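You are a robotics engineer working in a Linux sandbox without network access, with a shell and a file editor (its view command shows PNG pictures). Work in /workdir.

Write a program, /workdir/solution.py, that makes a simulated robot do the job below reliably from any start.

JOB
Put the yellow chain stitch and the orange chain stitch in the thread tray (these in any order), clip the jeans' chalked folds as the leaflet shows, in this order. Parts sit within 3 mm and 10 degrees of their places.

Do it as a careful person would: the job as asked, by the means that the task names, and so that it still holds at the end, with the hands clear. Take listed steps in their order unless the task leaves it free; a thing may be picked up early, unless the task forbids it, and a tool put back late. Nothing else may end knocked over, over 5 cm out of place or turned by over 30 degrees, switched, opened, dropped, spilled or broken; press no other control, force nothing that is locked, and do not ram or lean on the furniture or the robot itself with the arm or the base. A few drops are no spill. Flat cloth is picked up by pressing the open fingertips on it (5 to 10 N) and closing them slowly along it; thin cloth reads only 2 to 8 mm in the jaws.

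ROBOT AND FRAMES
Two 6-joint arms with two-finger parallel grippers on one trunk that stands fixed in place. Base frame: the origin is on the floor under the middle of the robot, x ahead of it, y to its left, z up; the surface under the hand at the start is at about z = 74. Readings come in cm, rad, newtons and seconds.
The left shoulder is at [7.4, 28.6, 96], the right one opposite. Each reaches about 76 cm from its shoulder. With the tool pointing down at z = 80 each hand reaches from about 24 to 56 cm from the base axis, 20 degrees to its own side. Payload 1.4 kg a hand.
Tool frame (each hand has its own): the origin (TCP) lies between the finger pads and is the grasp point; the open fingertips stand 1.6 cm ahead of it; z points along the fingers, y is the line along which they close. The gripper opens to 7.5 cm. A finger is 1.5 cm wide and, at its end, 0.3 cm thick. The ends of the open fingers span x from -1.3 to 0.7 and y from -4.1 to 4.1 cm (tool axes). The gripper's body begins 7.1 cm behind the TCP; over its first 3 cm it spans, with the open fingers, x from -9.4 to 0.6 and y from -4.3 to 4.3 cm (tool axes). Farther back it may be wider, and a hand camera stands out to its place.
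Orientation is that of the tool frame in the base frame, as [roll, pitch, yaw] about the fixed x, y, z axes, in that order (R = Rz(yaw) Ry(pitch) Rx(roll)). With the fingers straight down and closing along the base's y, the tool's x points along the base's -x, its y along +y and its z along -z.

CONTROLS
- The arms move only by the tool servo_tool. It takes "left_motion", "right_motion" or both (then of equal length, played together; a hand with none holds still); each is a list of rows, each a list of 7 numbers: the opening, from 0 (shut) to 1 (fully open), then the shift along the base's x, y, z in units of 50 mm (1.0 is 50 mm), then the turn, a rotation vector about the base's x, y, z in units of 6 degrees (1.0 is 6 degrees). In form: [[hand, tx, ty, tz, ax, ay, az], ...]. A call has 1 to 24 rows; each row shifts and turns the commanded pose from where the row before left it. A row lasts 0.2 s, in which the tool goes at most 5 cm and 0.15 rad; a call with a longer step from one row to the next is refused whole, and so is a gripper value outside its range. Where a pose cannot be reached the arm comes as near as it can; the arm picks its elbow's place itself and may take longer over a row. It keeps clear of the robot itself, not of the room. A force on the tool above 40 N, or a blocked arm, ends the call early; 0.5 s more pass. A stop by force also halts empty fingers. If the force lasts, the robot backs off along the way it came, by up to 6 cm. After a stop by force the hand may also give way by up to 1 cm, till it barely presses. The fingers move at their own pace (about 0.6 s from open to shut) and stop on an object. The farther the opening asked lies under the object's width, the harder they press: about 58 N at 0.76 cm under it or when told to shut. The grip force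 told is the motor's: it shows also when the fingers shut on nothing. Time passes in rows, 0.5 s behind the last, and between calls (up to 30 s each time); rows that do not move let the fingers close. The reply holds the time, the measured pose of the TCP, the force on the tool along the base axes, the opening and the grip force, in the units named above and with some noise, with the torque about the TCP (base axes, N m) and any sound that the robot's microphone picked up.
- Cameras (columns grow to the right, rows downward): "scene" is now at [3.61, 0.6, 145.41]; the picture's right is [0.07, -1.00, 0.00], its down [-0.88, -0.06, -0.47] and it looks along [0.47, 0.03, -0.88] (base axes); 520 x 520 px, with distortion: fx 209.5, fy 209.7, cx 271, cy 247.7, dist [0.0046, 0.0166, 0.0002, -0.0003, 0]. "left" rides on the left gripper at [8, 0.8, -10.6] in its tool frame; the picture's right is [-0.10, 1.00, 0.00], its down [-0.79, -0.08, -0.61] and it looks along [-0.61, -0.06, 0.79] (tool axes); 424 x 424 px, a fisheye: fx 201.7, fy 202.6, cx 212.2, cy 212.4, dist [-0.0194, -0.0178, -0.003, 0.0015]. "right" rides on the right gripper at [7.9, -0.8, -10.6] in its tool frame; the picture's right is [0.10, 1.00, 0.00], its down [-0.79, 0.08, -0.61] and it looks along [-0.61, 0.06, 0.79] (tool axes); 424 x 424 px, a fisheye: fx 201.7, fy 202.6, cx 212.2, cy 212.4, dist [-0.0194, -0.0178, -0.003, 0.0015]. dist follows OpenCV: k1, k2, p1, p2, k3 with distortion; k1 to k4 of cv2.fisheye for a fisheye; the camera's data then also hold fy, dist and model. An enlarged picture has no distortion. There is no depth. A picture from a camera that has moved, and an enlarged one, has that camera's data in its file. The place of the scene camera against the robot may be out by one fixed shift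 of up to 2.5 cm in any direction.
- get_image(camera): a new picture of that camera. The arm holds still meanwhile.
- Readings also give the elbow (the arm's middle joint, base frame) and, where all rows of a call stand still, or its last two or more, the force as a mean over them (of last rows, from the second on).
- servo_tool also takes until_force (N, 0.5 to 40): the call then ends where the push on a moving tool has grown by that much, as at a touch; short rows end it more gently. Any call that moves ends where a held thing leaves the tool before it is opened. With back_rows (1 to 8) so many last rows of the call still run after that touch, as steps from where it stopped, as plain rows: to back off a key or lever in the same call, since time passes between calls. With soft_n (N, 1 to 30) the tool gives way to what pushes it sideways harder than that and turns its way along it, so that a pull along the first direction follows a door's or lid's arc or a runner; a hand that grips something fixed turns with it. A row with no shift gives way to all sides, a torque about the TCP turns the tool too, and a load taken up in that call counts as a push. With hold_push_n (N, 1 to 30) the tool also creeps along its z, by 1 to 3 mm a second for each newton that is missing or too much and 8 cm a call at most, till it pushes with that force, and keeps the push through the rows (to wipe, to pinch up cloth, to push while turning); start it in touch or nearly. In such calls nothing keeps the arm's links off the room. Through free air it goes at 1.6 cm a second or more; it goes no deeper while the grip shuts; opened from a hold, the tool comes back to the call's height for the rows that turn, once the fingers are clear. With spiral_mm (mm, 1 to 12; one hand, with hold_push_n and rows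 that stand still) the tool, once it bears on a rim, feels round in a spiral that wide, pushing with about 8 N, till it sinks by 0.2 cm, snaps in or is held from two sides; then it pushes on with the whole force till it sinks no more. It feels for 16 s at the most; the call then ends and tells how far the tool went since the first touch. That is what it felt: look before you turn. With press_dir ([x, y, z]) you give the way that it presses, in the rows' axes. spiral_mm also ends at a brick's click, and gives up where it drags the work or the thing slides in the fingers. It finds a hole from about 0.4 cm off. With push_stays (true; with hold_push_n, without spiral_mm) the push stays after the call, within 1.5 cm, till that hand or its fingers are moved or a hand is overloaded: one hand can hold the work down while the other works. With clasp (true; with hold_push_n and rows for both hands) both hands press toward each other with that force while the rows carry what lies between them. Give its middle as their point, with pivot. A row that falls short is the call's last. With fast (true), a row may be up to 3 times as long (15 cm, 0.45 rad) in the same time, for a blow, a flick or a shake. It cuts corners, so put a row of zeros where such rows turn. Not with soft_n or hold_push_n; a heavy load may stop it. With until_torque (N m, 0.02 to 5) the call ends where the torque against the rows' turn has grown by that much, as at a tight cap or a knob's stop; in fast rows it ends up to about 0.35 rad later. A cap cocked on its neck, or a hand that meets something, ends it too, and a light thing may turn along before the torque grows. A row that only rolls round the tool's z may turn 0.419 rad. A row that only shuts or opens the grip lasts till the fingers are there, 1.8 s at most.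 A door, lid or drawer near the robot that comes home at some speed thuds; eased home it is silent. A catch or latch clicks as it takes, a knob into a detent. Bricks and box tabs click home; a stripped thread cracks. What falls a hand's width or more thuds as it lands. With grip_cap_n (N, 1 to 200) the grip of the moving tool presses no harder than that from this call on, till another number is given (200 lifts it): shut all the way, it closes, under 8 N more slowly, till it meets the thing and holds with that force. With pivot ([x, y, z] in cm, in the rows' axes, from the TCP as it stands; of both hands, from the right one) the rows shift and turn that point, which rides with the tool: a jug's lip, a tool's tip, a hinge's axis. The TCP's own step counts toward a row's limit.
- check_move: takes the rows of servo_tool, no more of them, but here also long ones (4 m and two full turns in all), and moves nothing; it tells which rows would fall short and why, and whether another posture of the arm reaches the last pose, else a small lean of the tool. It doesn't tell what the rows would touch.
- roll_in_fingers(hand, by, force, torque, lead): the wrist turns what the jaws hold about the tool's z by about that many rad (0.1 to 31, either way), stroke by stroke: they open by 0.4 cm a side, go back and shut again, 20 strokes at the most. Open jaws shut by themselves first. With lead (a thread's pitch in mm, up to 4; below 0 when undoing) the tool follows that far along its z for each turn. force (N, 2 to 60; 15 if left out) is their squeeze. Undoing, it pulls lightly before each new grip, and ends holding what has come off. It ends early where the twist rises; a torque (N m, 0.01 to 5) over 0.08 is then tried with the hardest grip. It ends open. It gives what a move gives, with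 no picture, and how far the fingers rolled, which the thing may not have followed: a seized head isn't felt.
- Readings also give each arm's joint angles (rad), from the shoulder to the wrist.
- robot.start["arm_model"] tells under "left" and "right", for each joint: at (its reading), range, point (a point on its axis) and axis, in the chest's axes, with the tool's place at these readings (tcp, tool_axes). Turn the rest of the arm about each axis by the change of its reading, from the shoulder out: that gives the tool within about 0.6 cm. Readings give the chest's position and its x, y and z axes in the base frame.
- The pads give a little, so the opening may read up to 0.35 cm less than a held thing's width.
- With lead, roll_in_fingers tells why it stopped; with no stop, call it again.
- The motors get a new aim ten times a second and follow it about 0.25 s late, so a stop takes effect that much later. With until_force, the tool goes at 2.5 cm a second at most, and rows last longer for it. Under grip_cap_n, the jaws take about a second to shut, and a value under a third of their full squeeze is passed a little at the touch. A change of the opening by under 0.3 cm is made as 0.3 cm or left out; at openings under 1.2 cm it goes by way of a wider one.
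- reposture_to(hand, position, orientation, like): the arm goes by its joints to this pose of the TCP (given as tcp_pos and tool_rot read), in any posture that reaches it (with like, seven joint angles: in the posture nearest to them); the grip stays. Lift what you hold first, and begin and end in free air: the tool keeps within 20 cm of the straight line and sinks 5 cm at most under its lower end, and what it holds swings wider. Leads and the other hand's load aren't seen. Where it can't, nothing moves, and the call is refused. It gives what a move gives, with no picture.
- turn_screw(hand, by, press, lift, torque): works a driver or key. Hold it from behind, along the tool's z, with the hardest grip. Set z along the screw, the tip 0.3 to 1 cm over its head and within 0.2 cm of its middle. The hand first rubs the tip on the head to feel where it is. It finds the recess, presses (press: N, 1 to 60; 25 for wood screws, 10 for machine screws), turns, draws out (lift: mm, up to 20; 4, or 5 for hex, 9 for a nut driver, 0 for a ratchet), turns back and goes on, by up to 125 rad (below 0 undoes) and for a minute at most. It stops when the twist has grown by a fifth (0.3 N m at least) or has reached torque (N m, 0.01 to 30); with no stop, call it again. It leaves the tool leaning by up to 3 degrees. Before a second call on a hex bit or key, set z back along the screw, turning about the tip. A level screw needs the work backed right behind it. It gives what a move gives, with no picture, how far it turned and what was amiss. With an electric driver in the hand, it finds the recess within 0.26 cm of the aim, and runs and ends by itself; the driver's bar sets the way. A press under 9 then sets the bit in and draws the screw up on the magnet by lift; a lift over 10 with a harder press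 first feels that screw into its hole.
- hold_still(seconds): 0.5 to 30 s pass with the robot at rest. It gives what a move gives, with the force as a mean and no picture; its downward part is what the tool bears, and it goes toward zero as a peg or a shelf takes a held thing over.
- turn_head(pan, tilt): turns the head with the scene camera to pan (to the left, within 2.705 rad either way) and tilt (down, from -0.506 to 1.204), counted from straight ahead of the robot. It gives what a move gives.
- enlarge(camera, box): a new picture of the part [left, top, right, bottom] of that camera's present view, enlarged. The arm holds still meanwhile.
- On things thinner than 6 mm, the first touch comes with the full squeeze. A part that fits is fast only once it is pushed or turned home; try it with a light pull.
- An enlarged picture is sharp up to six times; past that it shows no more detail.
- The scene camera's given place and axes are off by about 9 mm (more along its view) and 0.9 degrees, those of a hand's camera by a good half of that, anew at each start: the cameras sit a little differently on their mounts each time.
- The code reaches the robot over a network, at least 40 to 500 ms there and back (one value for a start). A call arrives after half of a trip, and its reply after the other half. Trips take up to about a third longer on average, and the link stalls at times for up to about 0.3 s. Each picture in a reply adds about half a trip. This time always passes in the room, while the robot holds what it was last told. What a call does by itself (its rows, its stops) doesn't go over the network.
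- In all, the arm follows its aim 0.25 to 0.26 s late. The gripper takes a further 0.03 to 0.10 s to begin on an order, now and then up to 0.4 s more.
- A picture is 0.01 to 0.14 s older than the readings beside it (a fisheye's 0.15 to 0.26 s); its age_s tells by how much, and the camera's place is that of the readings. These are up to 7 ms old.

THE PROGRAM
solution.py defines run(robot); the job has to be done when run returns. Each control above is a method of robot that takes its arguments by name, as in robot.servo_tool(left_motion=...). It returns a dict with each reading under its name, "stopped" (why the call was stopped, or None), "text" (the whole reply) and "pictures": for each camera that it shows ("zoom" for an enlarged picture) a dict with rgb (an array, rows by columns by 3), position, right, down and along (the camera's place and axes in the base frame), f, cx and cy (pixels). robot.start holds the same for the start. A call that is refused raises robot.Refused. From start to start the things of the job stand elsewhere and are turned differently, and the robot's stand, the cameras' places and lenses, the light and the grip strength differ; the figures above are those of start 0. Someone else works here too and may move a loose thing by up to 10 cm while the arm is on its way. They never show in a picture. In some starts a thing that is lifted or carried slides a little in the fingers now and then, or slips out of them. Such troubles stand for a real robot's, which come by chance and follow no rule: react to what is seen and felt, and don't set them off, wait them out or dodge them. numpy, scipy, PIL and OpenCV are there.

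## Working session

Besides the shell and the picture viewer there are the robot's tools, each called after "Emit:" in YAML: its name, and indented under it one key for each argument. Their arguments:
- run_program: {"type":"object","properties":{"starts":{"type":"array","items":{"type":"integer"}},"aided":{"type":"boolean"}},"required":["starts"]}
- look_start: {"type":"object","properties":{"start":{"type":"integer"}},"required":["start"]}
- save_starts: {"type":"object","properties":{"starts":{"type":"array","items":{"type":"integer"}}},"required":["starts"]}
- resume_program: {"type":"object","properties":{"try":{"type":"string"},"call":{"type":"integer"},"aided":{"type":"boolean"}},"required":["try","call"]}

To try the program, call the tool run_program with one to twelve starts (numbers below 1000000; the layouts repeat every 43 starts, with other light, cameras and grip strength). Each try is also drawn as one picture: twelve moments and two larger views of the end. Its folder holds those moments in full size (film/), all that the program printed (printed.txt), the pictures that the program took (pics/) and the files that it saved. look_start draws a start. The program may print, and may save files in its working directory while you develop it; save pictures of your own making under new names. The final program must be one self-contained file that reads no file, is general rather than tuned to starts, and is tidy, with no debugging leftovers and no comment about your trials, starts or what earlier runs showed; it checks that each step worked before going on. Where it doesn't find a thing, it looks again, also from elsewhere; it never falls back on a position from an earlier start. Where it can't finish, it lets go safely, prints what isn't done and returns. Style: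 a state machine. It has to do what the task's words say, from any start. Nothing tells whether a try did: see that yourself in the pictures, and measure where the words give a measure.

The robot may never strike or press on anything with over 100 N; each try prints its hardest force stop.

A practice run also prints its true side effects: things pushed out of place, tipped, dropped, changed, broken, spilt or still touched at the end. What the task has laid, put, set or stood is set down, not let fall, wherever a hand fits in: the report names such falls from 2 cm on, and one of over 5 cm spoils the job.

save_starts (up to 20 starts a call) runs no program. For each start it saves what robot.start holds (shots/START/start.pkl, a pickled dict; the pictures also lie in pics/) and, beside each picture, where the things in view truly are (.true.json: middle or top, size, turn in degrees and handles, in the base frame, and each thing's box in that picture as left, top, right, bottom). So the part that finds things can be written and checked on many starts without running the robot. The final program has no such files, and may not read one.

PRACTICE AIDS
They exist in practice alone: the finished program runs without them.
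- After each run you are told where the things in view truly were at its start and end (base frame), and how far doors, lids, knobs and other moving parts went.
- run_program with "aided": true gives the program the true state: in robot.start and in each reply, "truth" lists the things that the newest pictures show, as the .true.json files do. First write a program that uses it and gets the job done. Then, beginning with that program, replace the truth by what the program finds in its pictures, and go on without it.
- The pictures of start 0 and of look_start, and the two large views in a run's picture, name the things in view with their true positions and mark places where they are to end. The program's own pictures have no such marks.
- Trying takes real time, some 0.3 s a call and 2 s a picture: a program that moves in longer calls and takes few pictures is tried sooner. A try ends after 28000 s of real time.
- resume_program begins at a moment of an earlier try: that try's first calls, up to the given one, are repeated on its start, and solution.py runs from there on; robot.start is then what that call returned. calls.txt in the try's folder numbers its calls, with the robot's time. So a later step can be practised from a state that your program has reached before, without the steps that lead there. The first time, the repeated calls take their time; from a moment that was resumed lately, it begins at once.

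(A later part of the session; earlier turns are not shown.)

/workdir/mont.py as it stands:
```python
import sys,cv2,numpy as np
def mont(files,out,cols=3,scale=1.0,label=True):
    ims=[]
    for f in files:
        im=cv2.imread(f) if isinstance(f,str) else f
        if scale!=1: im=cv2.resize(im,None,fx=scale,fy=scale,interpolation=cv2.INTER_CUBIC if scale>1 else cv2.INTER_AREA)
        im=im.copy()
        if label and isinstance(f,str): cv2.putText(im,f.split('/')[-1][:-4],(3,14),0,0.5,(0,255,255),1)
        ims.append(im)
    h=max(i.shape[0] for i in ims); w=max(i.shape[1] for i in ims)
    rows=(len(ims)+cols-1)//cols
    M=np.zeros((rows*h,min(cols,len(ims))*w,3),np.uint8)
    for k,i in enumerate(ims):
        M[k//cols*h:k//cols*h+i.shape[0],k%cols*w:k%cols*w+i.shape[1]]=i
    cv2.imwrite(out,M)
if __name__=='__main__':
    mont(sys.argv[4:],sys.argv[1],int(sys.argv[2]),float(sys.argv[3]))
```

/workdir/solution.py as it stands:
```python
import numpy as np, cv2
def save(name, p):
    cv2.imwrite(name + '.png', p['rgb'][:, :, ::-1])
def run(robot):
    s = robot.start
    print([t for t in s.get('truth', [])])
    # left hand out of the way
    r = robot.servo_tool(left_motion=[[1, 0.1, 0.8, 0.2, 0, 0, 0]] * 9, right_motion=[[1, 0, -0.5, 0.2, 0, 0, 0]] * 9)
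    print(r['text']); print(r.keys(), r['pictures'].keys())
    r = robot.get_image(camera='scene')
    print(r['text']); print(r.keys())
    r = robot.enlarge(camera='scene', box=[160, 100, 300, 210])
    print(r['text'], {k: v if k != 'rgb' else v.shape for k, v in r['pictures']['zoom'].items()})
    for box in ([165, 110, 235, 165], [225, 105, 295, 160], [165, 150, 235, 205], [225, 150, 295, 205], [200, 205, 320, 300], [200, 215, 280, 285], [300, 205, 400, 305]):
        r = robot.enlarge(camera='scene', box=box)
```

View /workdir/m1.png

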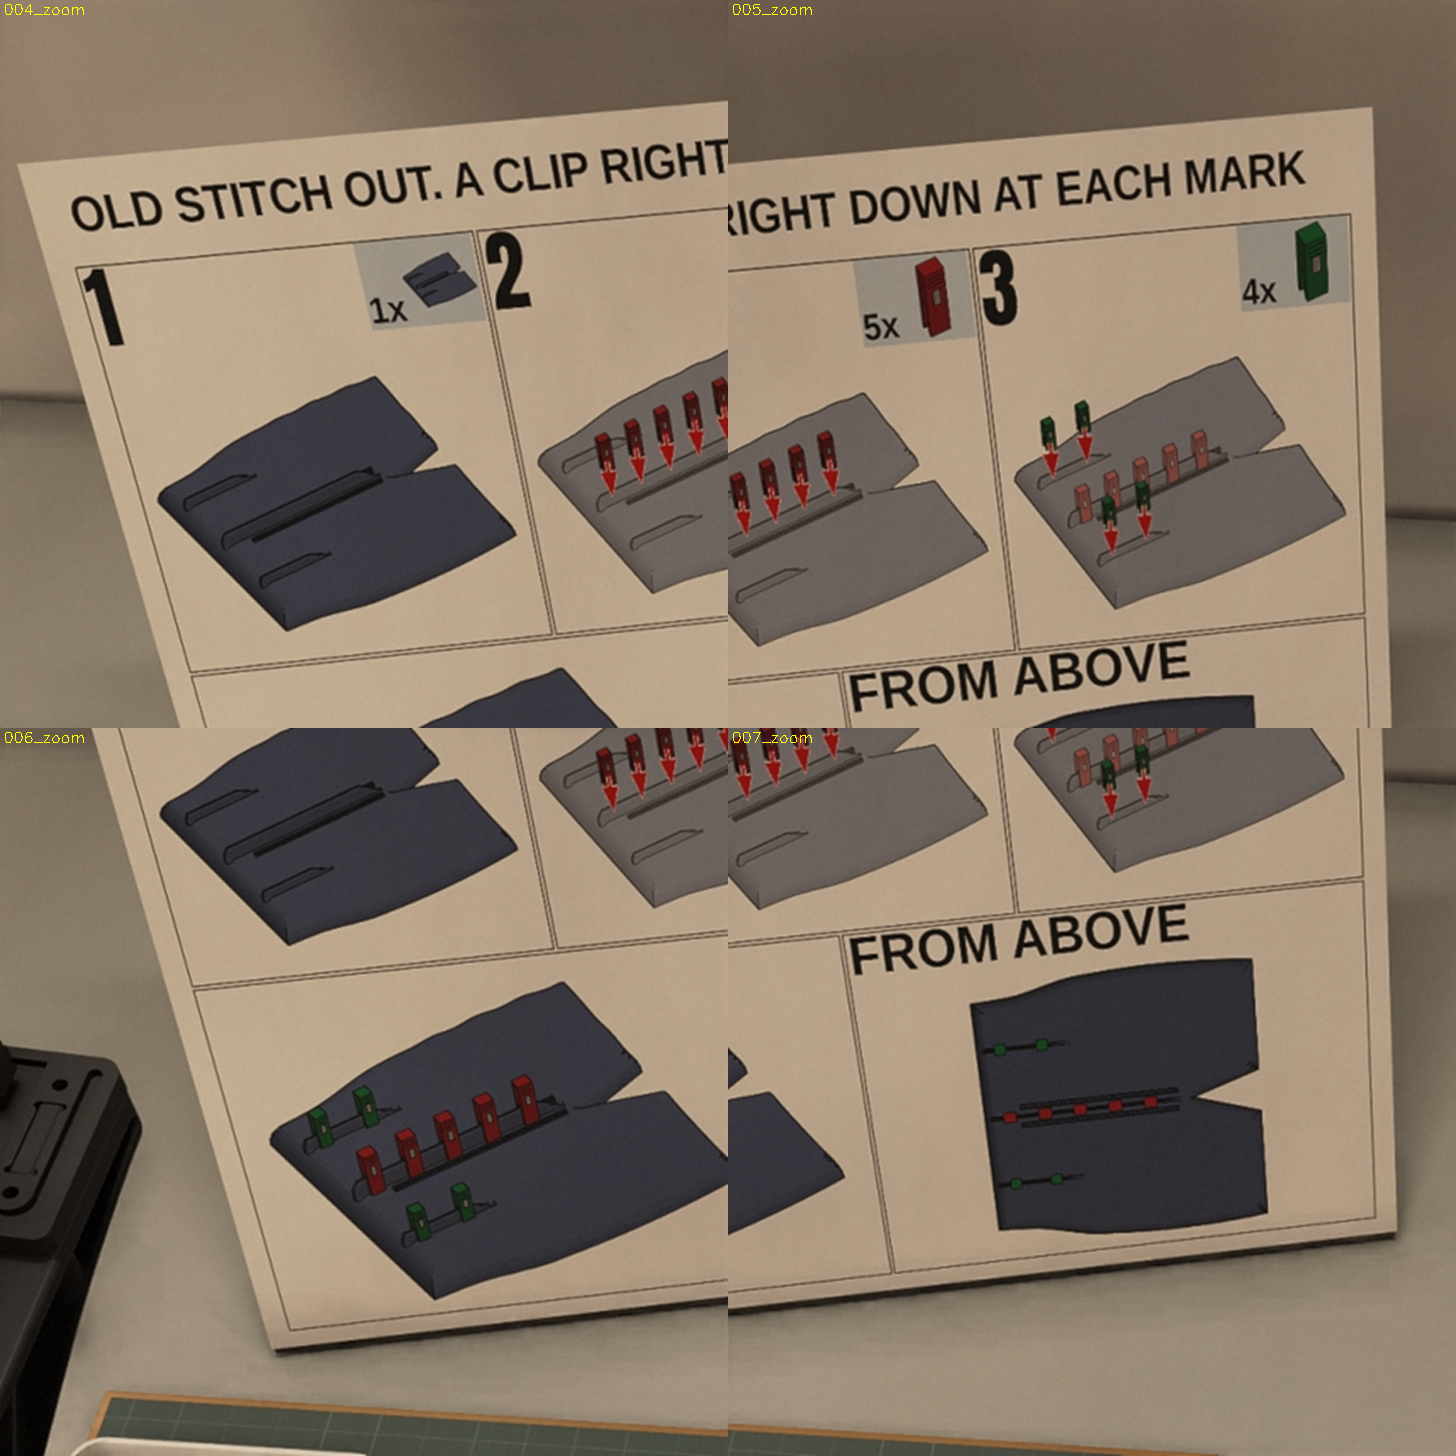

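View /workdir/m2.png

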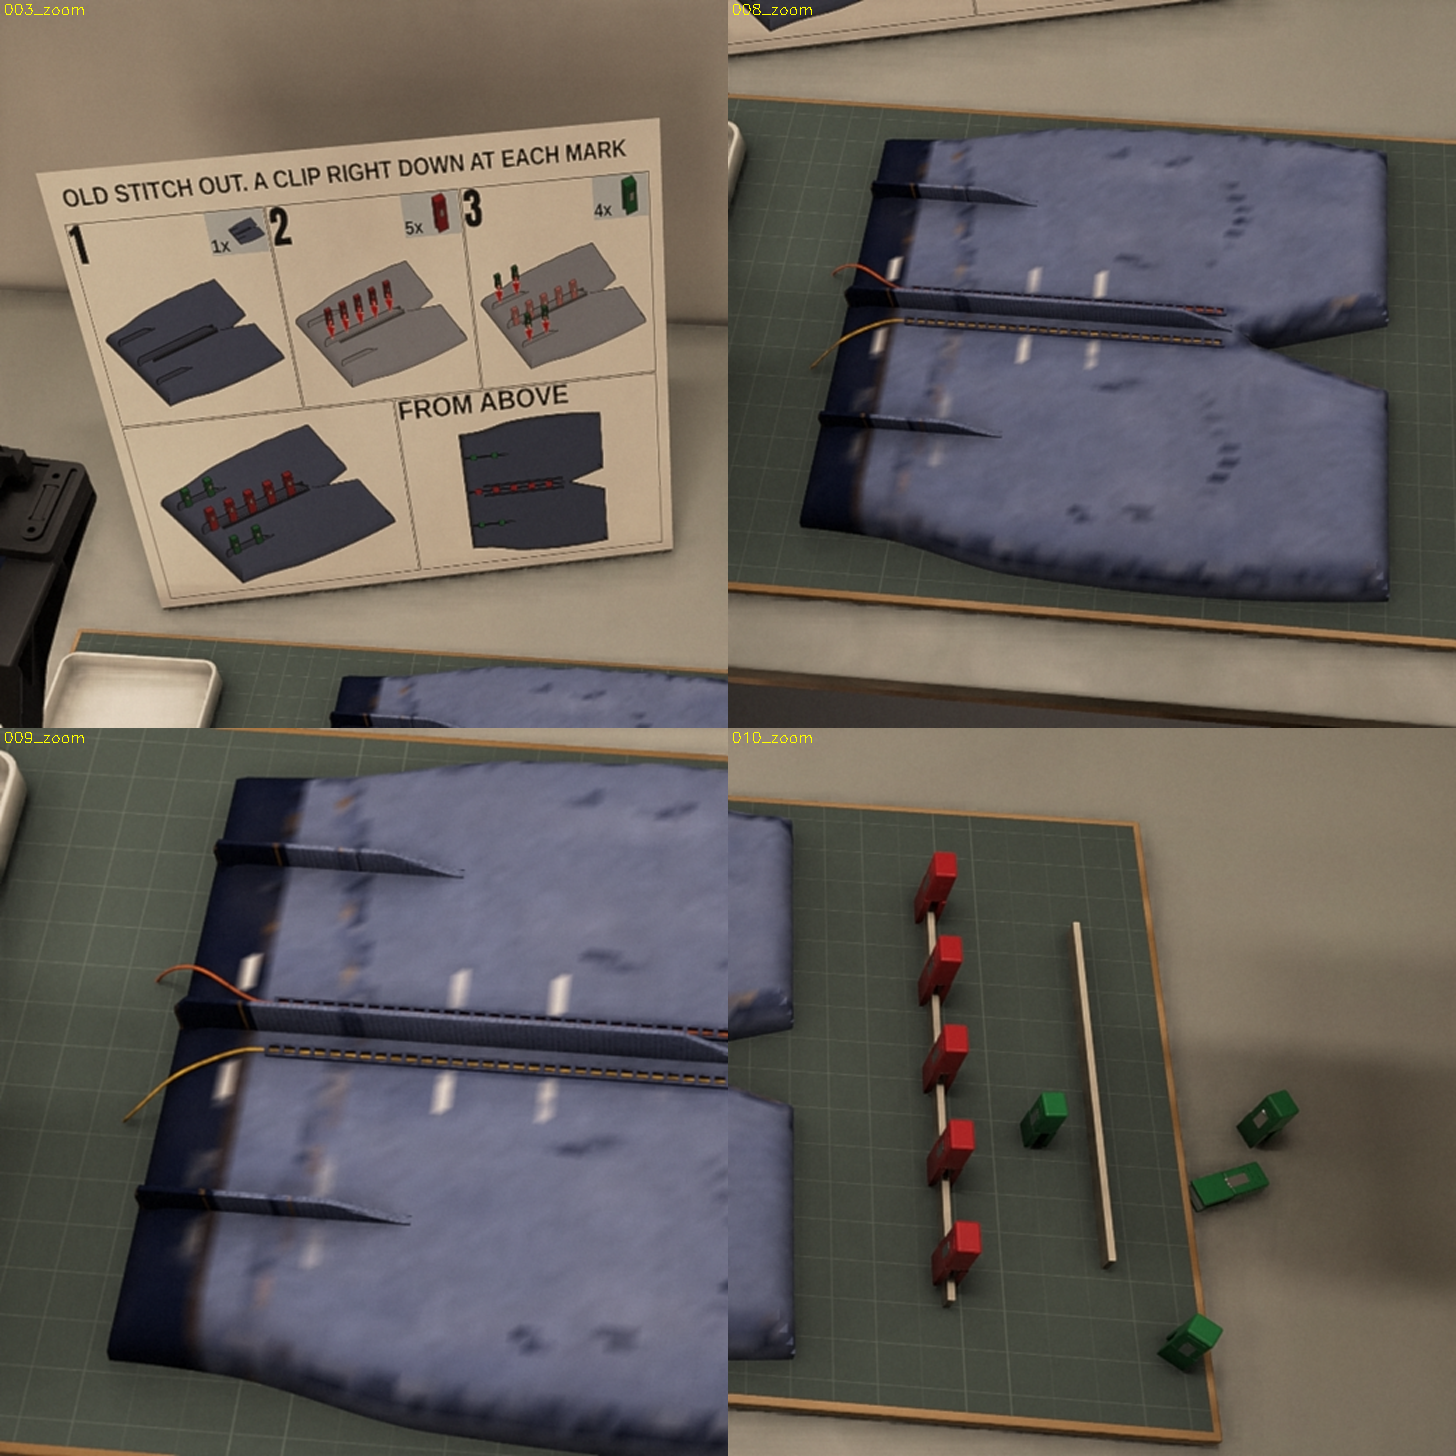

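```bash
cd /workdir; cat > kin.py <<'EOF'
import numpy as np, pickle
from scipy.spatial.transform import Rotation as Rot
class Chain:
    def __init__(s, m, chest=(0,0,96)):
        keep=[i for i,a in enumerate(m['axis']) if np.linalg.norm(a)>.5]
        s.keep=keep
        s.q0=np.array(m['at'])[keep]; s.lim=np.array(m['range'])[keep]
        s.pt=np.array(m['point'])[keep]+chest; s.ax=np.array(m['axis'])[keep]
        s.ax/=np.linalg.norm(s.ax,axis=1)[:,None]
        s.p0=np.array(m['tcp'])+chest; s.R0=np.array(m['tool_axes']).T
    def fk(s,q):
        R=np.eye(3); t=np.zeros(3); A=[];P=[]
        for a,p,d in zip(s.ax,s.pt,q-s.q0):
            A.append(R@a);P.append(R@p+t)
            r=Rot.from_rotvec(a*d).as_matrix()
            t=t+R@(p-r@p); R=R@r
        return R@s.p0+t,R@s.R0,np.array(A),np.array(P)
    def ik(s,p,R,q=None,n=60):
        q=s.q0.copy() if q is None else q.copy()
        for i in range(n):
            pp,RR,A,P=s.fk(q)
            e=np.r_[p-pp,20*Rot.from_matrix(R@RR.T).as_rotvec()]
            if np.linalg.norm(e)<.01: break
            J=np.vstack([np.cross(A,pp-P).T,20*A.T])
            dq=np.linalg.solve(J.T@J+1.0*np.eye(6),J.T@e)
            dq*=min(1,.4/np.abs(dq).max())
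            q=np.clip(q+dq,s.lim[:,0],s.lim[:,1])
        return q,np.linalg.norm(e)
def tool(az,tilt=0):
    # az: heading of tool -x ; tilt>0 : fingers lean towards heading
    D=np.diag([-1.,1,-1])
    return Rot.from_euler('z',az,degrees=True).as_matrix()@Rot.from_euler('y',-tilt,degrees=True).as_matrix()@D
if __name__=='__main__':
    d=pickle.load(open('shots/0/start.pkl','rb'))
    c=Chain(d['arm_model']['right'])
    print(c.pt, c.p0)
    for z in (75,80,86,95):
      for tilt in (-45,-30,0,15,30,45,60,90):
        out=[]
        for az in (0,45,90,115):
            ok=[r for r in range(10,80) if c.ik(np.array([6+r,-30,z]),tool(az,tilt))[1]<.05]
            out.append((ok[0],ok[-1]) if ok else None)
        print(z,tilt,out)
EOF
time python3 kin.py
```

```text
[[  6.   -30.    91.91]
 [  7.91 -29.42  96.  ]
 [ 14.25 -27.5  121.56]
 [ 38.38 -20.18 121.31]
 [ 42.18 -19.03 113.91]
 [ 38.4  -20.15 110.38]] [ 34.   -20.07  97.28]
75 -45 [(10, 28), (10, 33), (10, 49), (10, 58)]
75 -30 [(10, 35), (10, 40), (10, 51), (10, 58)]
75 0 [(10, 49), (10, 50), (10, 53), (11, 55)]
75 15 [(12, 55), (12, 55), (10, 53), (10, 52)]
75 30 [(19, 61), (15, 59), (10, 53), None]
75 45 [(25, 67), (17, 63), (23, 51), None]
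75 60 [(33, 72), (14, 66), (46, 48), None]
75 90 [(59, 74), (52, 68), None, None]
80 -45 [(10, 26), (10, 31), (10, 49), (10, 58)]
80 -30 [(10, 34), (10, 38), (10, 51), (10, 58)]
80 0 [(10, 48), (10, 49), (10, 52), (10, 54)]
80 15 [(10, 54), (10, 54), (10, 52), (10, 51)]
80 30 [(15, 61), (10, 58), (10, 52), None]
80 45 [(24, 67), (10, 63), (23, 51), None]
80 60 [(30, 72), (14, 66), (46, 47), None]
80 90 [(57, 76), (50, 70), None, None]
86 -45 [(10, 22), (10, 27), (10, 48), (10, 59)]
86 -30 [(10, 30), (10, 35), (10, 49), (10, 57)]
86 0 [(10, 47), (10, 48), (10, 51), (10, 53)]
86 15 [(10, 53), (10, 53), (10, 51), (10, 49)]
86 30 [(10, 60), (10, 57), (10, 50), None]
86 45 [(13, 66), (10, 62), (23, 49), None]
86 60 [(27, 71), (14, 66), None, None]
86 90 [(52, 77), (45, 71), None, None]
95 -45 [None, None, (10, 41), (10, 56)]
95 -30 [(10, 17), (10, 23), (10, 44), (10, 55)]
95 0 [(10, 41), (10, 42), (10, 45), (10, 47)]
95 15 [(10, 50), (10, 49), (10, 45), (11, 42)]
95 30 [(10, 56), (10, 54), (12, 44), None]
95 45 [(10, 63), (11, 59), (23, 40), None]
95 60 [(16, 70), (14, 64), None, None]
95 90 [(34, 77), (25, 71), None, None]
real	1m3.957s
user	1m2.955s
sys	0m0.130s
```

```bash
cd /workdir; cat > lib0.py <<'EOF'
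import numpy as np, cv2, pickle, time
from scipy.spatial.transform import Rotation as Rot
np.set_printoptions(precision=2, suppress=True, linewidth=200)
def tool(az, tilt=0):
    return Rot.from_euler('z', az, degrees=True).as_matrix() @ Rot.from_euler('y', -tilt, degrees=True).as_matrix() @ np.diag([-1., 1, -1])
class Bot:
    def __init__(s, robot):
        s.r = robot; s.last = robot.start; s.log = []
        s.cmd = {h: s.pose(h) for h in ('left', 'right')}
        s.grip = {h: s.last[h + '_grip_width'] / 7.5 for h in s.cmd}
        s.n = 0
    def pose(s, h):
        return np.array(s.last[h + '_tcp_pos']), Rot.from_euler('xyz', s.last[h + '_tool_rot']).as_matrix()
    def call(s, name, **k):
        r = getattr(s.r, name)(**k); s.n += 1
        if 'left_tcp_pos' in r: s.last = r
        s.log.append((s.n, name, k, {a: b for a, b in r.items() if a != 'pictures'}, {a: b for a, b in s.last.items() if a not in ('pictures', 'truth', 'text', 'arm_model')}))
        pickle.dump(s.log, open('log.pkl', 'wb'))
        return r
    def go(s, h, p=None, R=None, g=None, step=4., still=0, rel=False, **k):
        p0, R0 = s.cmd[h]
        p = p0 if p is None else np.array(p, float) + (p0 if rel else 0); R = R0 if R is None else R
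        if g is not None: s.grip[h] = g
        w = Rot.from_matrix(R @ R0.T).as_rotvec()
        n = int(max(1, np.ceil(np.linalg.norm(p - p0) / step), np.ceil(np.linalg.norm(w) / .14)))
        rows = [[s.grip[h], *((p - p0) / n / 5), *(np.degrees(w) / n / 6)]] * n + [[s.grip[h], 0, 0, 0, 0, 0, 0]] * still
        for i in range(0, len(rows), 24):
            r = s.call('servo_tool', **{h + '_motion': [list(map(float, x)) for x in rows[i:i + 24]]}, **k)
        s.cmd[h] = (p, R)
        s.show(h, r)
        return r
    def show(s, h, r):
        pm, Rm = s.pose(h); p, R = s.cmd[h]
        extra = [l for l in r['text'].split('\n') if not l.startswith(('left_', 'right_', 'chest', 'head', 'time_s', 'left joints', 'right joints'))]
        print(s.n, 't%.1f' % r['time_s'], h, 'at', pm, 'err', pm - p, np.degrees(Rot.from_matrix(Rm @ R.T).as_rotvec()), 'F', r[h + '_ft_force'], 'w', r[h + '_grip_width'], r[h + '_grasp_force'], r['stopped'], extra)
    def pic(s, c): return s.call('get_image', camera=c)['pictures'][c]
    def zoom(s, c, u, v, half): return s.call('enlarge', camera=c, box=[int(u - half), int(v - half), int(u + half), int(v + half)])['pictures']['zoom']
EOF
cat > body.py <<'EOF'
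def run(robot):
    b = Bot(robot)
    b.go('left', [40.5, 20, 88], tool(-90))
    b.pic('left'); b.zoom('left', 212, 212, 100)
    b.go('left'); b.go('left'); b.go('left')
    b.go('left', [40.5, 14, 83], tool(-90), g=0.15)
    b.pic('left'); b.zoom('left', 212, 190, 100); b.zoom('left', 212, 190, 50)
    b.pic('scene'); b.zoom('scene', 225, 240, 45)
    b.go('left', [40.5, 22, 84], tool(0), g=0.4)
    b.pic('left'); b.zoom('left', 212, 190, 100); b.zoom('left', 212, 190, 50)
    b.go('right', [30.5, -19, 84], tool(0), g=0.5)
    b.pic('right'); b.zoom('right', 212, 190, 100); b.zoom('right', 212, 160, 50)
    b.go('right', [36, -33, 84], tool(0, 25), g=0.5)
    b.go('right', [36, -33, 80], tool(0, 25), g=0.5)
    b.pic('right'); b.zoom('right', 212, 190, 100); b.zoom('right', 212, 150, 50)
EOF
cat lib0.py body.py > solution.py
```

```text
(no output)
```

Emit:
run_program:
  starts: [0]
  aided: true

```text
start 0: the program ran to its end; ended at 22 s after 25 calls; force stops 0; side effects: none; picture: runs/003_start0/film.png
truly, at the start (base frame, cm): yellow chain stitch middle [39.1, 11.1, 77.5]; tray top [40.5, 36.0, 75.3], turned 0.0 degrees; orange chain stitch middle [41.9, 11.1, 77.5]; red fold clip middle [30.5, -19.0, 77.2], turned 0.0 degrees; red fold clip middle [35.5, -19.0, 77.2], turned 0.0 degrees; red fold clip middle [40.5, -19.0, 77.2], turned 0.0 degrees; red fold clip middle [45.5, -19.0, 77.2], turned 0.0 degrees; red fold clip middle [50.5, -19.0, 77.2], turned 0.0 degrees; green dart clip middle [36.1, -32.9, 74.6], turned 22.0 degrees; green dart clip middle [27.4, -29.3, 76.7], turned 57.0 degrees; green dart clip middle [37.9, -23.7, 76.7], turned -175.0 degrees; green dart clip middle [39.3, -34.8, 75.8], turned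 -157.0 degrees; jeans on the padded form middle [40.5, 4.5, 77.2], turned -90.0 degrees; unpicking board middle [40.5, 6.0, 75.0], turned -90.0 degrees; thread tray middle [40.5, 36.0, 76.0], turned 0.0 degrees
truly, at the end (base frame, cm): yellow chain stitch middle [39.1, 11.1, 77.5]; tray top [40.5, 36.0, 75.3], turned 0.0 degrees; orange chain stitch middle [41.9, 11.1, 77.5]; red fold clip middle [30.5, -19.0, 77.2], turned 0.0 degrees; red fold clip middle [35.5, -19.0, 77.2], turned 0.0 degrees; red fold clip middle [40.5, -19.0, 77.2], turned 0.0 degrees; red fold clip middle [45.5, -19.0, 77.2], turned 0.0 degrees; red fold clip middle [50.5, -19.0, 77.2], turned 0.0 degrees; green dart clip middle [36.1, -32.9, 74.6], turned 22.0 degrees; green dart clip middle [27.4, -29.3, 76.7], turned 57.0 degrees; green dart clip middle [37.9, -23.7, 76.7], turned -175.0 degrees; green dart clip middle [39.3, -34.8, 75.8], turned -157.0 degrees; thread tray middle [40.5, 36.0, 76.0], turned 0.0 degrees; unpicking board middle [40.5, 6.0, 75.0], turned -90.0 degrees; jeans on the padded form middle [40.5, 4.5, 77.2], turned -90.0 degrees; taking-in leaflet middle [74.5, 18.9, 87.3], turned -77.0 degrees
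1 t3.1 left at [40.51 20.02 88.13] err [0.01 0.02 0.13] [-0.11 -0.21  0.3 ] F [-3.4, -0.5, 0.4] w 7.5 0.1 None []
4 t4.9 left at [40.5  20.01 88.14] err [0.   0.01 0.14] [-0.11 -0.21  0.3 ] F [-0.5, 0.1, 0.0] w 7.5 0.0 None []
5 t5.9 left at [40.5  20.02 88.14] err [0.   0.02 0.14] [-0.11 -0.21  0.3 ] F [-0.5, 0.4, -0.7] w 7.5 0.0 None []
6 t6.9 left at [40.5  20.02 88.14] err [0.   0.02 0.14] [-0.11 -0.21  0.3 ] F [-0.7, 0.6, 0.2] w 7.5 0.0 None []
7 t8.8 left at [40.37 14.   83.15] err [-0.13  0.    0.15] [ 0.11  0.21 -0.22] F [-2.6, 0.7, 1.7] w 1.08 0.1 None []
13 t14.1 left at [40.48 21.99 83.82] err [-0.02 -0.01 -0.18] [-0.03  0.4  -0.43] F [4.8, -0.5, -0.9] w 2.97 0.0 None []
17 t16.9 right at [ 30.67 -18.93  84.1 ] err [0.17 0.07 0.1 ] [ 0.21 -0.23 -0.09] F [0.3, -1.4, 1.2] w 3.81 0.0 None []
21 t19.8 right at [ 36.01 -33.    84.06] err [0.01 0.   0.06] [-0.24  0.19 -0.08] F [-0.8, 0.2, -0.2] w 3.81 0.0 None []
22 t20.8 right at [ 36.11 -32.96  80.23] err [0.11 0.04 0.23] [-0.39 -0.21 -0.09] F [0.4, -0.3, 2.3] w 3.81 0.0 None []
```

```bash
cd /workdir; P=runs/003_start0/pics; ls runs/003_start0 $P | tr '\n' ' '; python3 mont.py m1.png 3 1.2 $P/002*.png $P/003*.png $P/008*.png $P/009*.png $P/010*.png $P/012*.png;  python3 mont.py m2.png 3 1.2 $P/01[5689]*.png $P/02[045]*.png $P/023*.png; cat $P/010*.json | head -c 600
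```

```text
runs/003_start0: calls.txt film film.png log.pkl pics printed.txt solution.py  runs/003_start0/pics: 000_left.json 000_left.png 000_right.json 000_right.png 000_scene.json 000_scene.png 002_left.json 002_left.png 003_zoom.json 003_zoom.png 009_left.json 009_left.png 010_zoom.json 010_zoom.png 011_zoom.json 011_zoom.png 012_scene.json 012_scene.png 013_zoom.json 013_zoom.png 015_left.json 015_left.png 016_zoom.json 016_zoom.png 017_zoom.json 017_zoom.png 020_right.json 020_right.png 021_zoom.json 021_zoom.png 022_zoom.json 022_zoom.png 025_right.json 025_right.png 026_zoom.json 026_zoom.png 027_zoom.json 027_zoom.png {"position": [41.2, 21.88, 93.69], "right": [0.9949, -0.1013, -0.0032], "down": [-0.0784, -0.7887, 0.6098], "along": [-0.0642, -0.6064, -0.7926], "f": 326.3, "cx": 212.4, "cy": 267.8, "age_s": 0.212}[ WARN:0@0.027] global loadsave.cpp:275 findDecoder imread_('runs/003_start0/pics/008*.png'): can't open/read file: check file path/integrity
Traceback (most recent call last):
  File "/workdir/mont.py", line 17, in <module>
    mont(sys.argv[4:],sys.argv[1],int(sys.argv[2]),float(sys.argv[3]))
    ~~~~^^^^^^^^^^^^^^^^^^^^^^^^^^^^^^^^^^^^^^^^^^^^^^^^^^^^^^^^^^^^^^
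  File "/workdir/mont.py", line 6, in mont
    if scale!=1: im=cv2.resize(im,None,fx=scale,fy=scale,interpolation=cv2.INTER_CUBIC if scale>1 else cv2.INTER_AREA)
                    ~~~~~~~~~~^^^^^^^^^^^^^^^^^^^^^^^^^^^^^^^^^^^^^^^^^^^^^^^^^^^^^^^^^^^^^^^^^^^^^^^^^^^^^^^^^^^^^^^^
cv2.error: OpenCV(4.12.0) /io/opencv/modules/imgproc/src/resize.cpp:4208: error: (-215:Assertion failed) !ssize.empty() in function 'resize'

[ WARN:0@0.034] global loadsave.cpp:275 findDecoder imread_('runs/003_start0/pics/023*.png'): can't open/read file: check file path/integrity
Traceback (most recent call last):
  File "/workdir/mont.py", line 17, in <module>
    mont(sys.argv[4:],sys.argv[1],int(sys.argv[2]),float(sys.argv[3]))
    ~~~~^^^^^^^^^^^^^^^^^^^^^^^^^^^^^^^^^^^^^^^^^^^^^^^^^^^^^^^^^^^^^^
  File "/workdir/mont.py", line 6, in mont
    if scale!=1: im=cv2.resize(im,None,fx=scale,fy=scale,interpolation=cv2.INTER_CUBIC if scale>1 else cv2.INTER_AREA)
                    ~~~~~~~~~~^^^^^^^^^^^^^^^^^^^^^^^^^^^^^^^^^^^^^^^^^^^^^^^^^^^^^^^^^^^^^^^^^^^^^^^^^^^^^^^^^^^^^^^^
cv2.error: OpenCV(4.12.0) /io/opencv/modules/imgproc/src/resize.cpp:4208: error: (-215:Assertion failed) !ssize.empty() in function 'resize'
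```

View /workdir/m1.png

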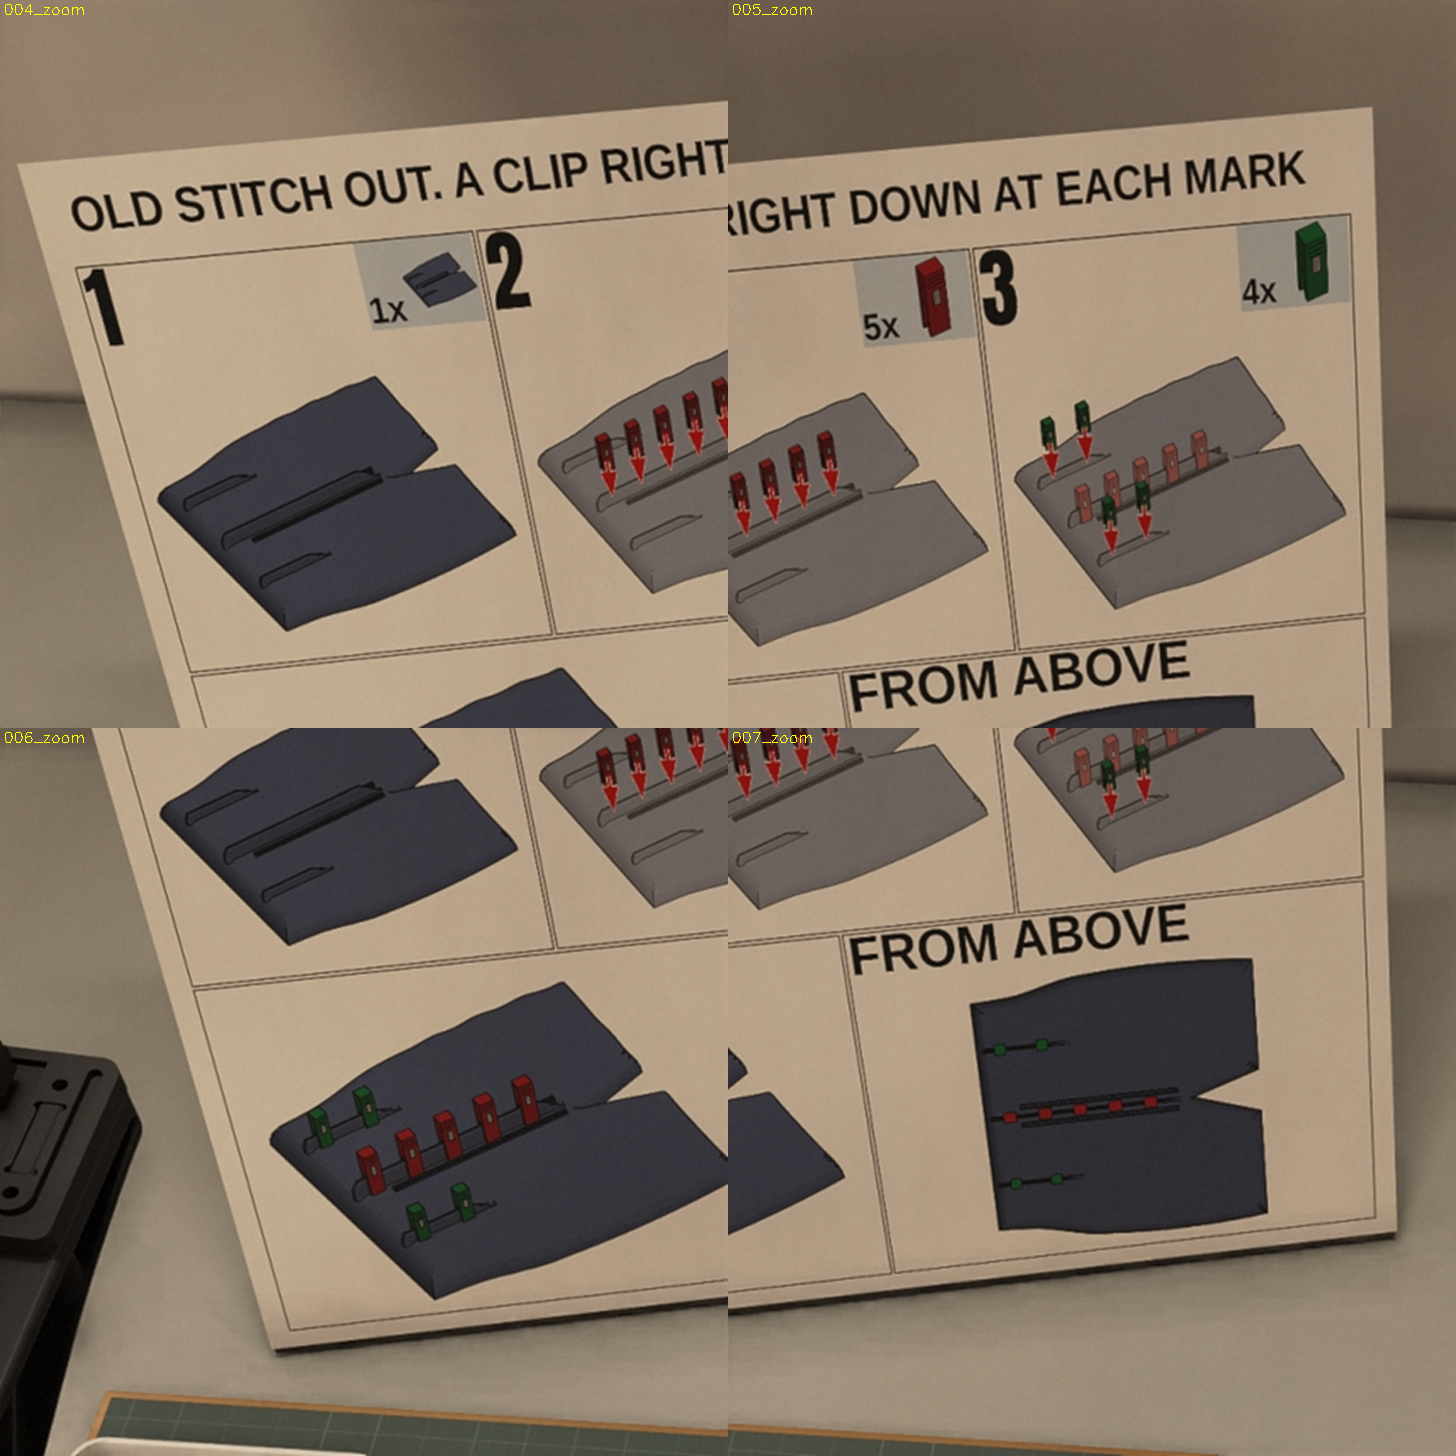

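View /workdir/m2.png

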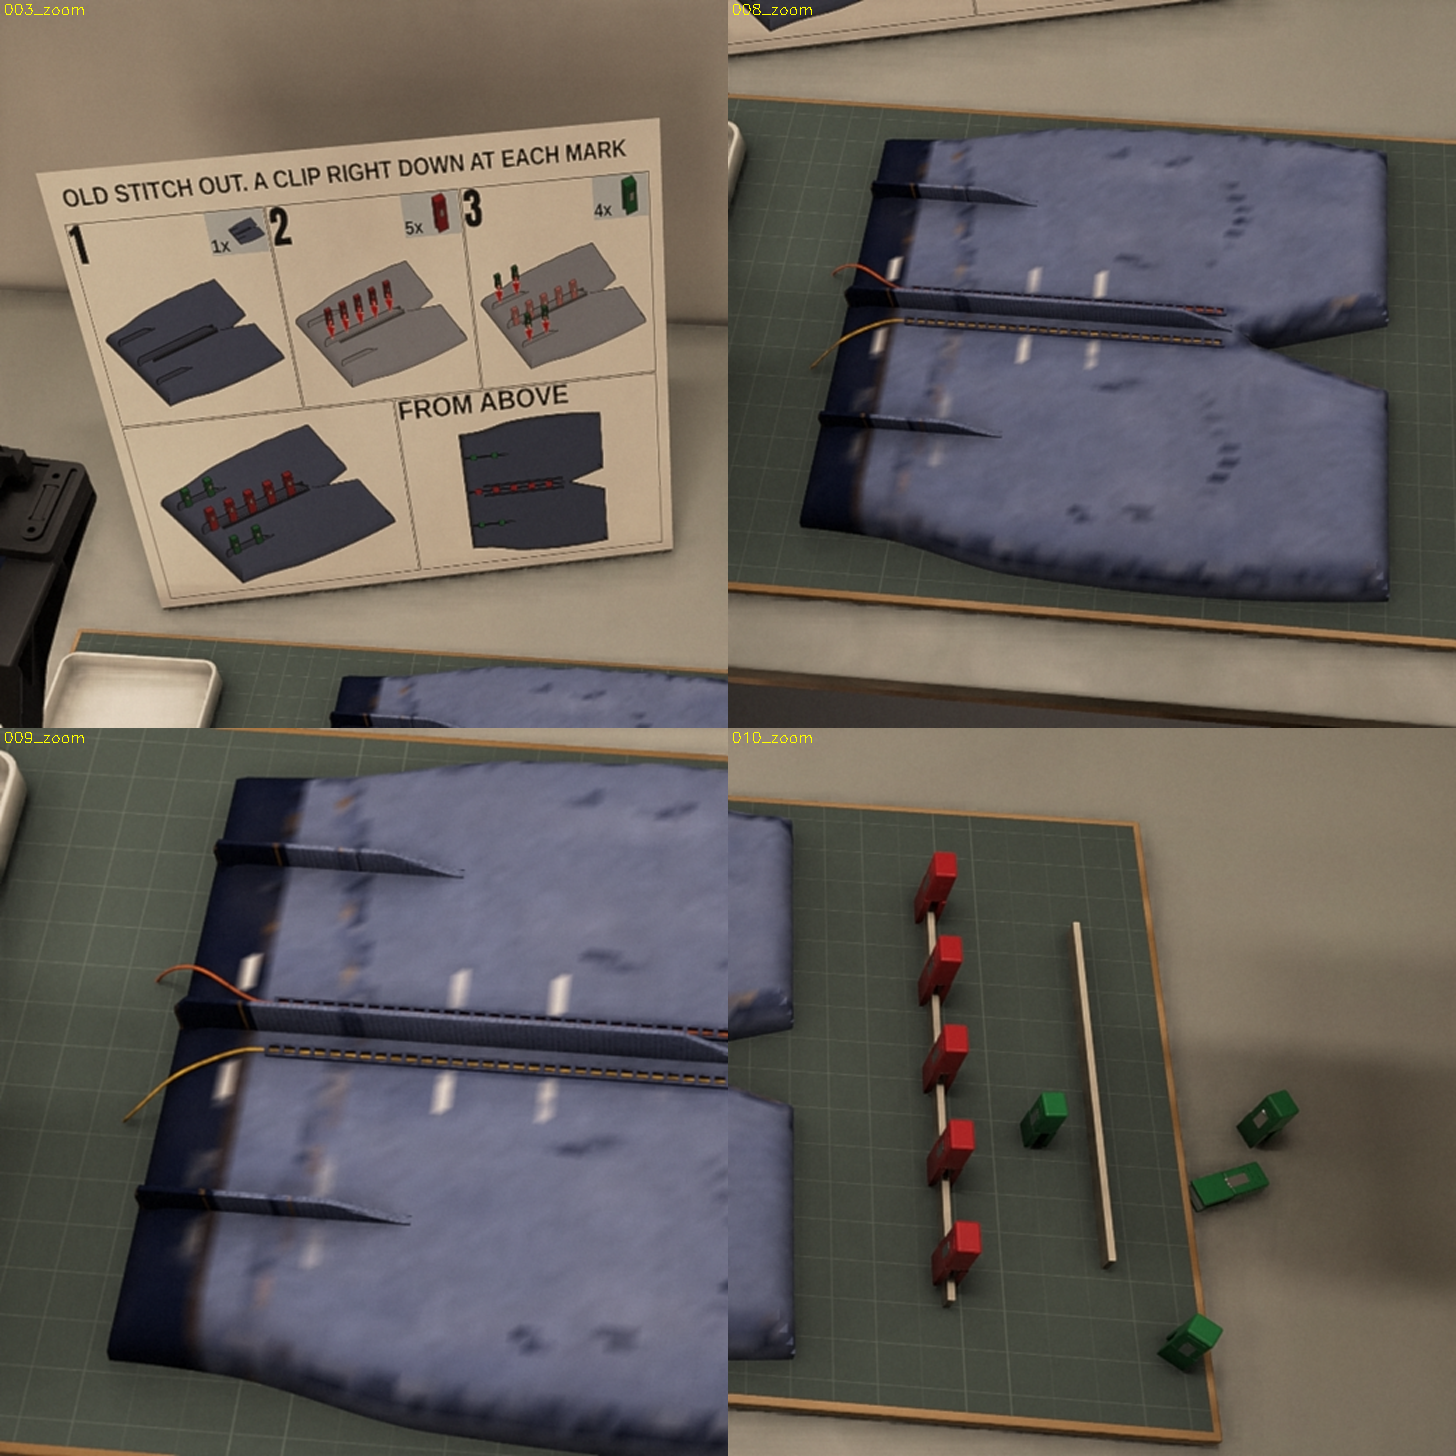

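```bash
cd /workdir; rm m1.png m2.png; P=runs/003_start0/pics; cat runs/003_start0/calls.txt | tr '\n' ';'; python3 mont.py m1.png 3 1.15 $P/002*.png $P/003*.png $P/009*.png $P/010*.png $P/011*.png $P/013*.png;  python3 mont.py m2.png 3 1.15 $P/01[56]*.png $P/02[0267]*.png
```

```text
1 3.1 s servo_tool;2 3.5 s get_image;3 3.8 s enlarge;4 4.9 s servo_tool;5 5.9 s servo_tool;6 6.9 s servo_tool;7 8.8 s servo_tool;8 9.0 s get_image;9 9.4 s enlarge;10 9.9 s enlarge;11 10.3 s get_image;12 10.8 s enlarge;13 14.1 s servo_tool;14 14.4 s get_image;15 14.8 s enlarge;16 15.2 s enlarge;17 16.9 s servo_tool;18 17.2 s get_image;19 17.7 s enlarge;20 18.1 s enlarge;21 19.8 s servo_tool;22 20.8 s servo_tool;23 21.2 s get_image;24 21.6 s enlarge;25 22.0 s enlarge;
```

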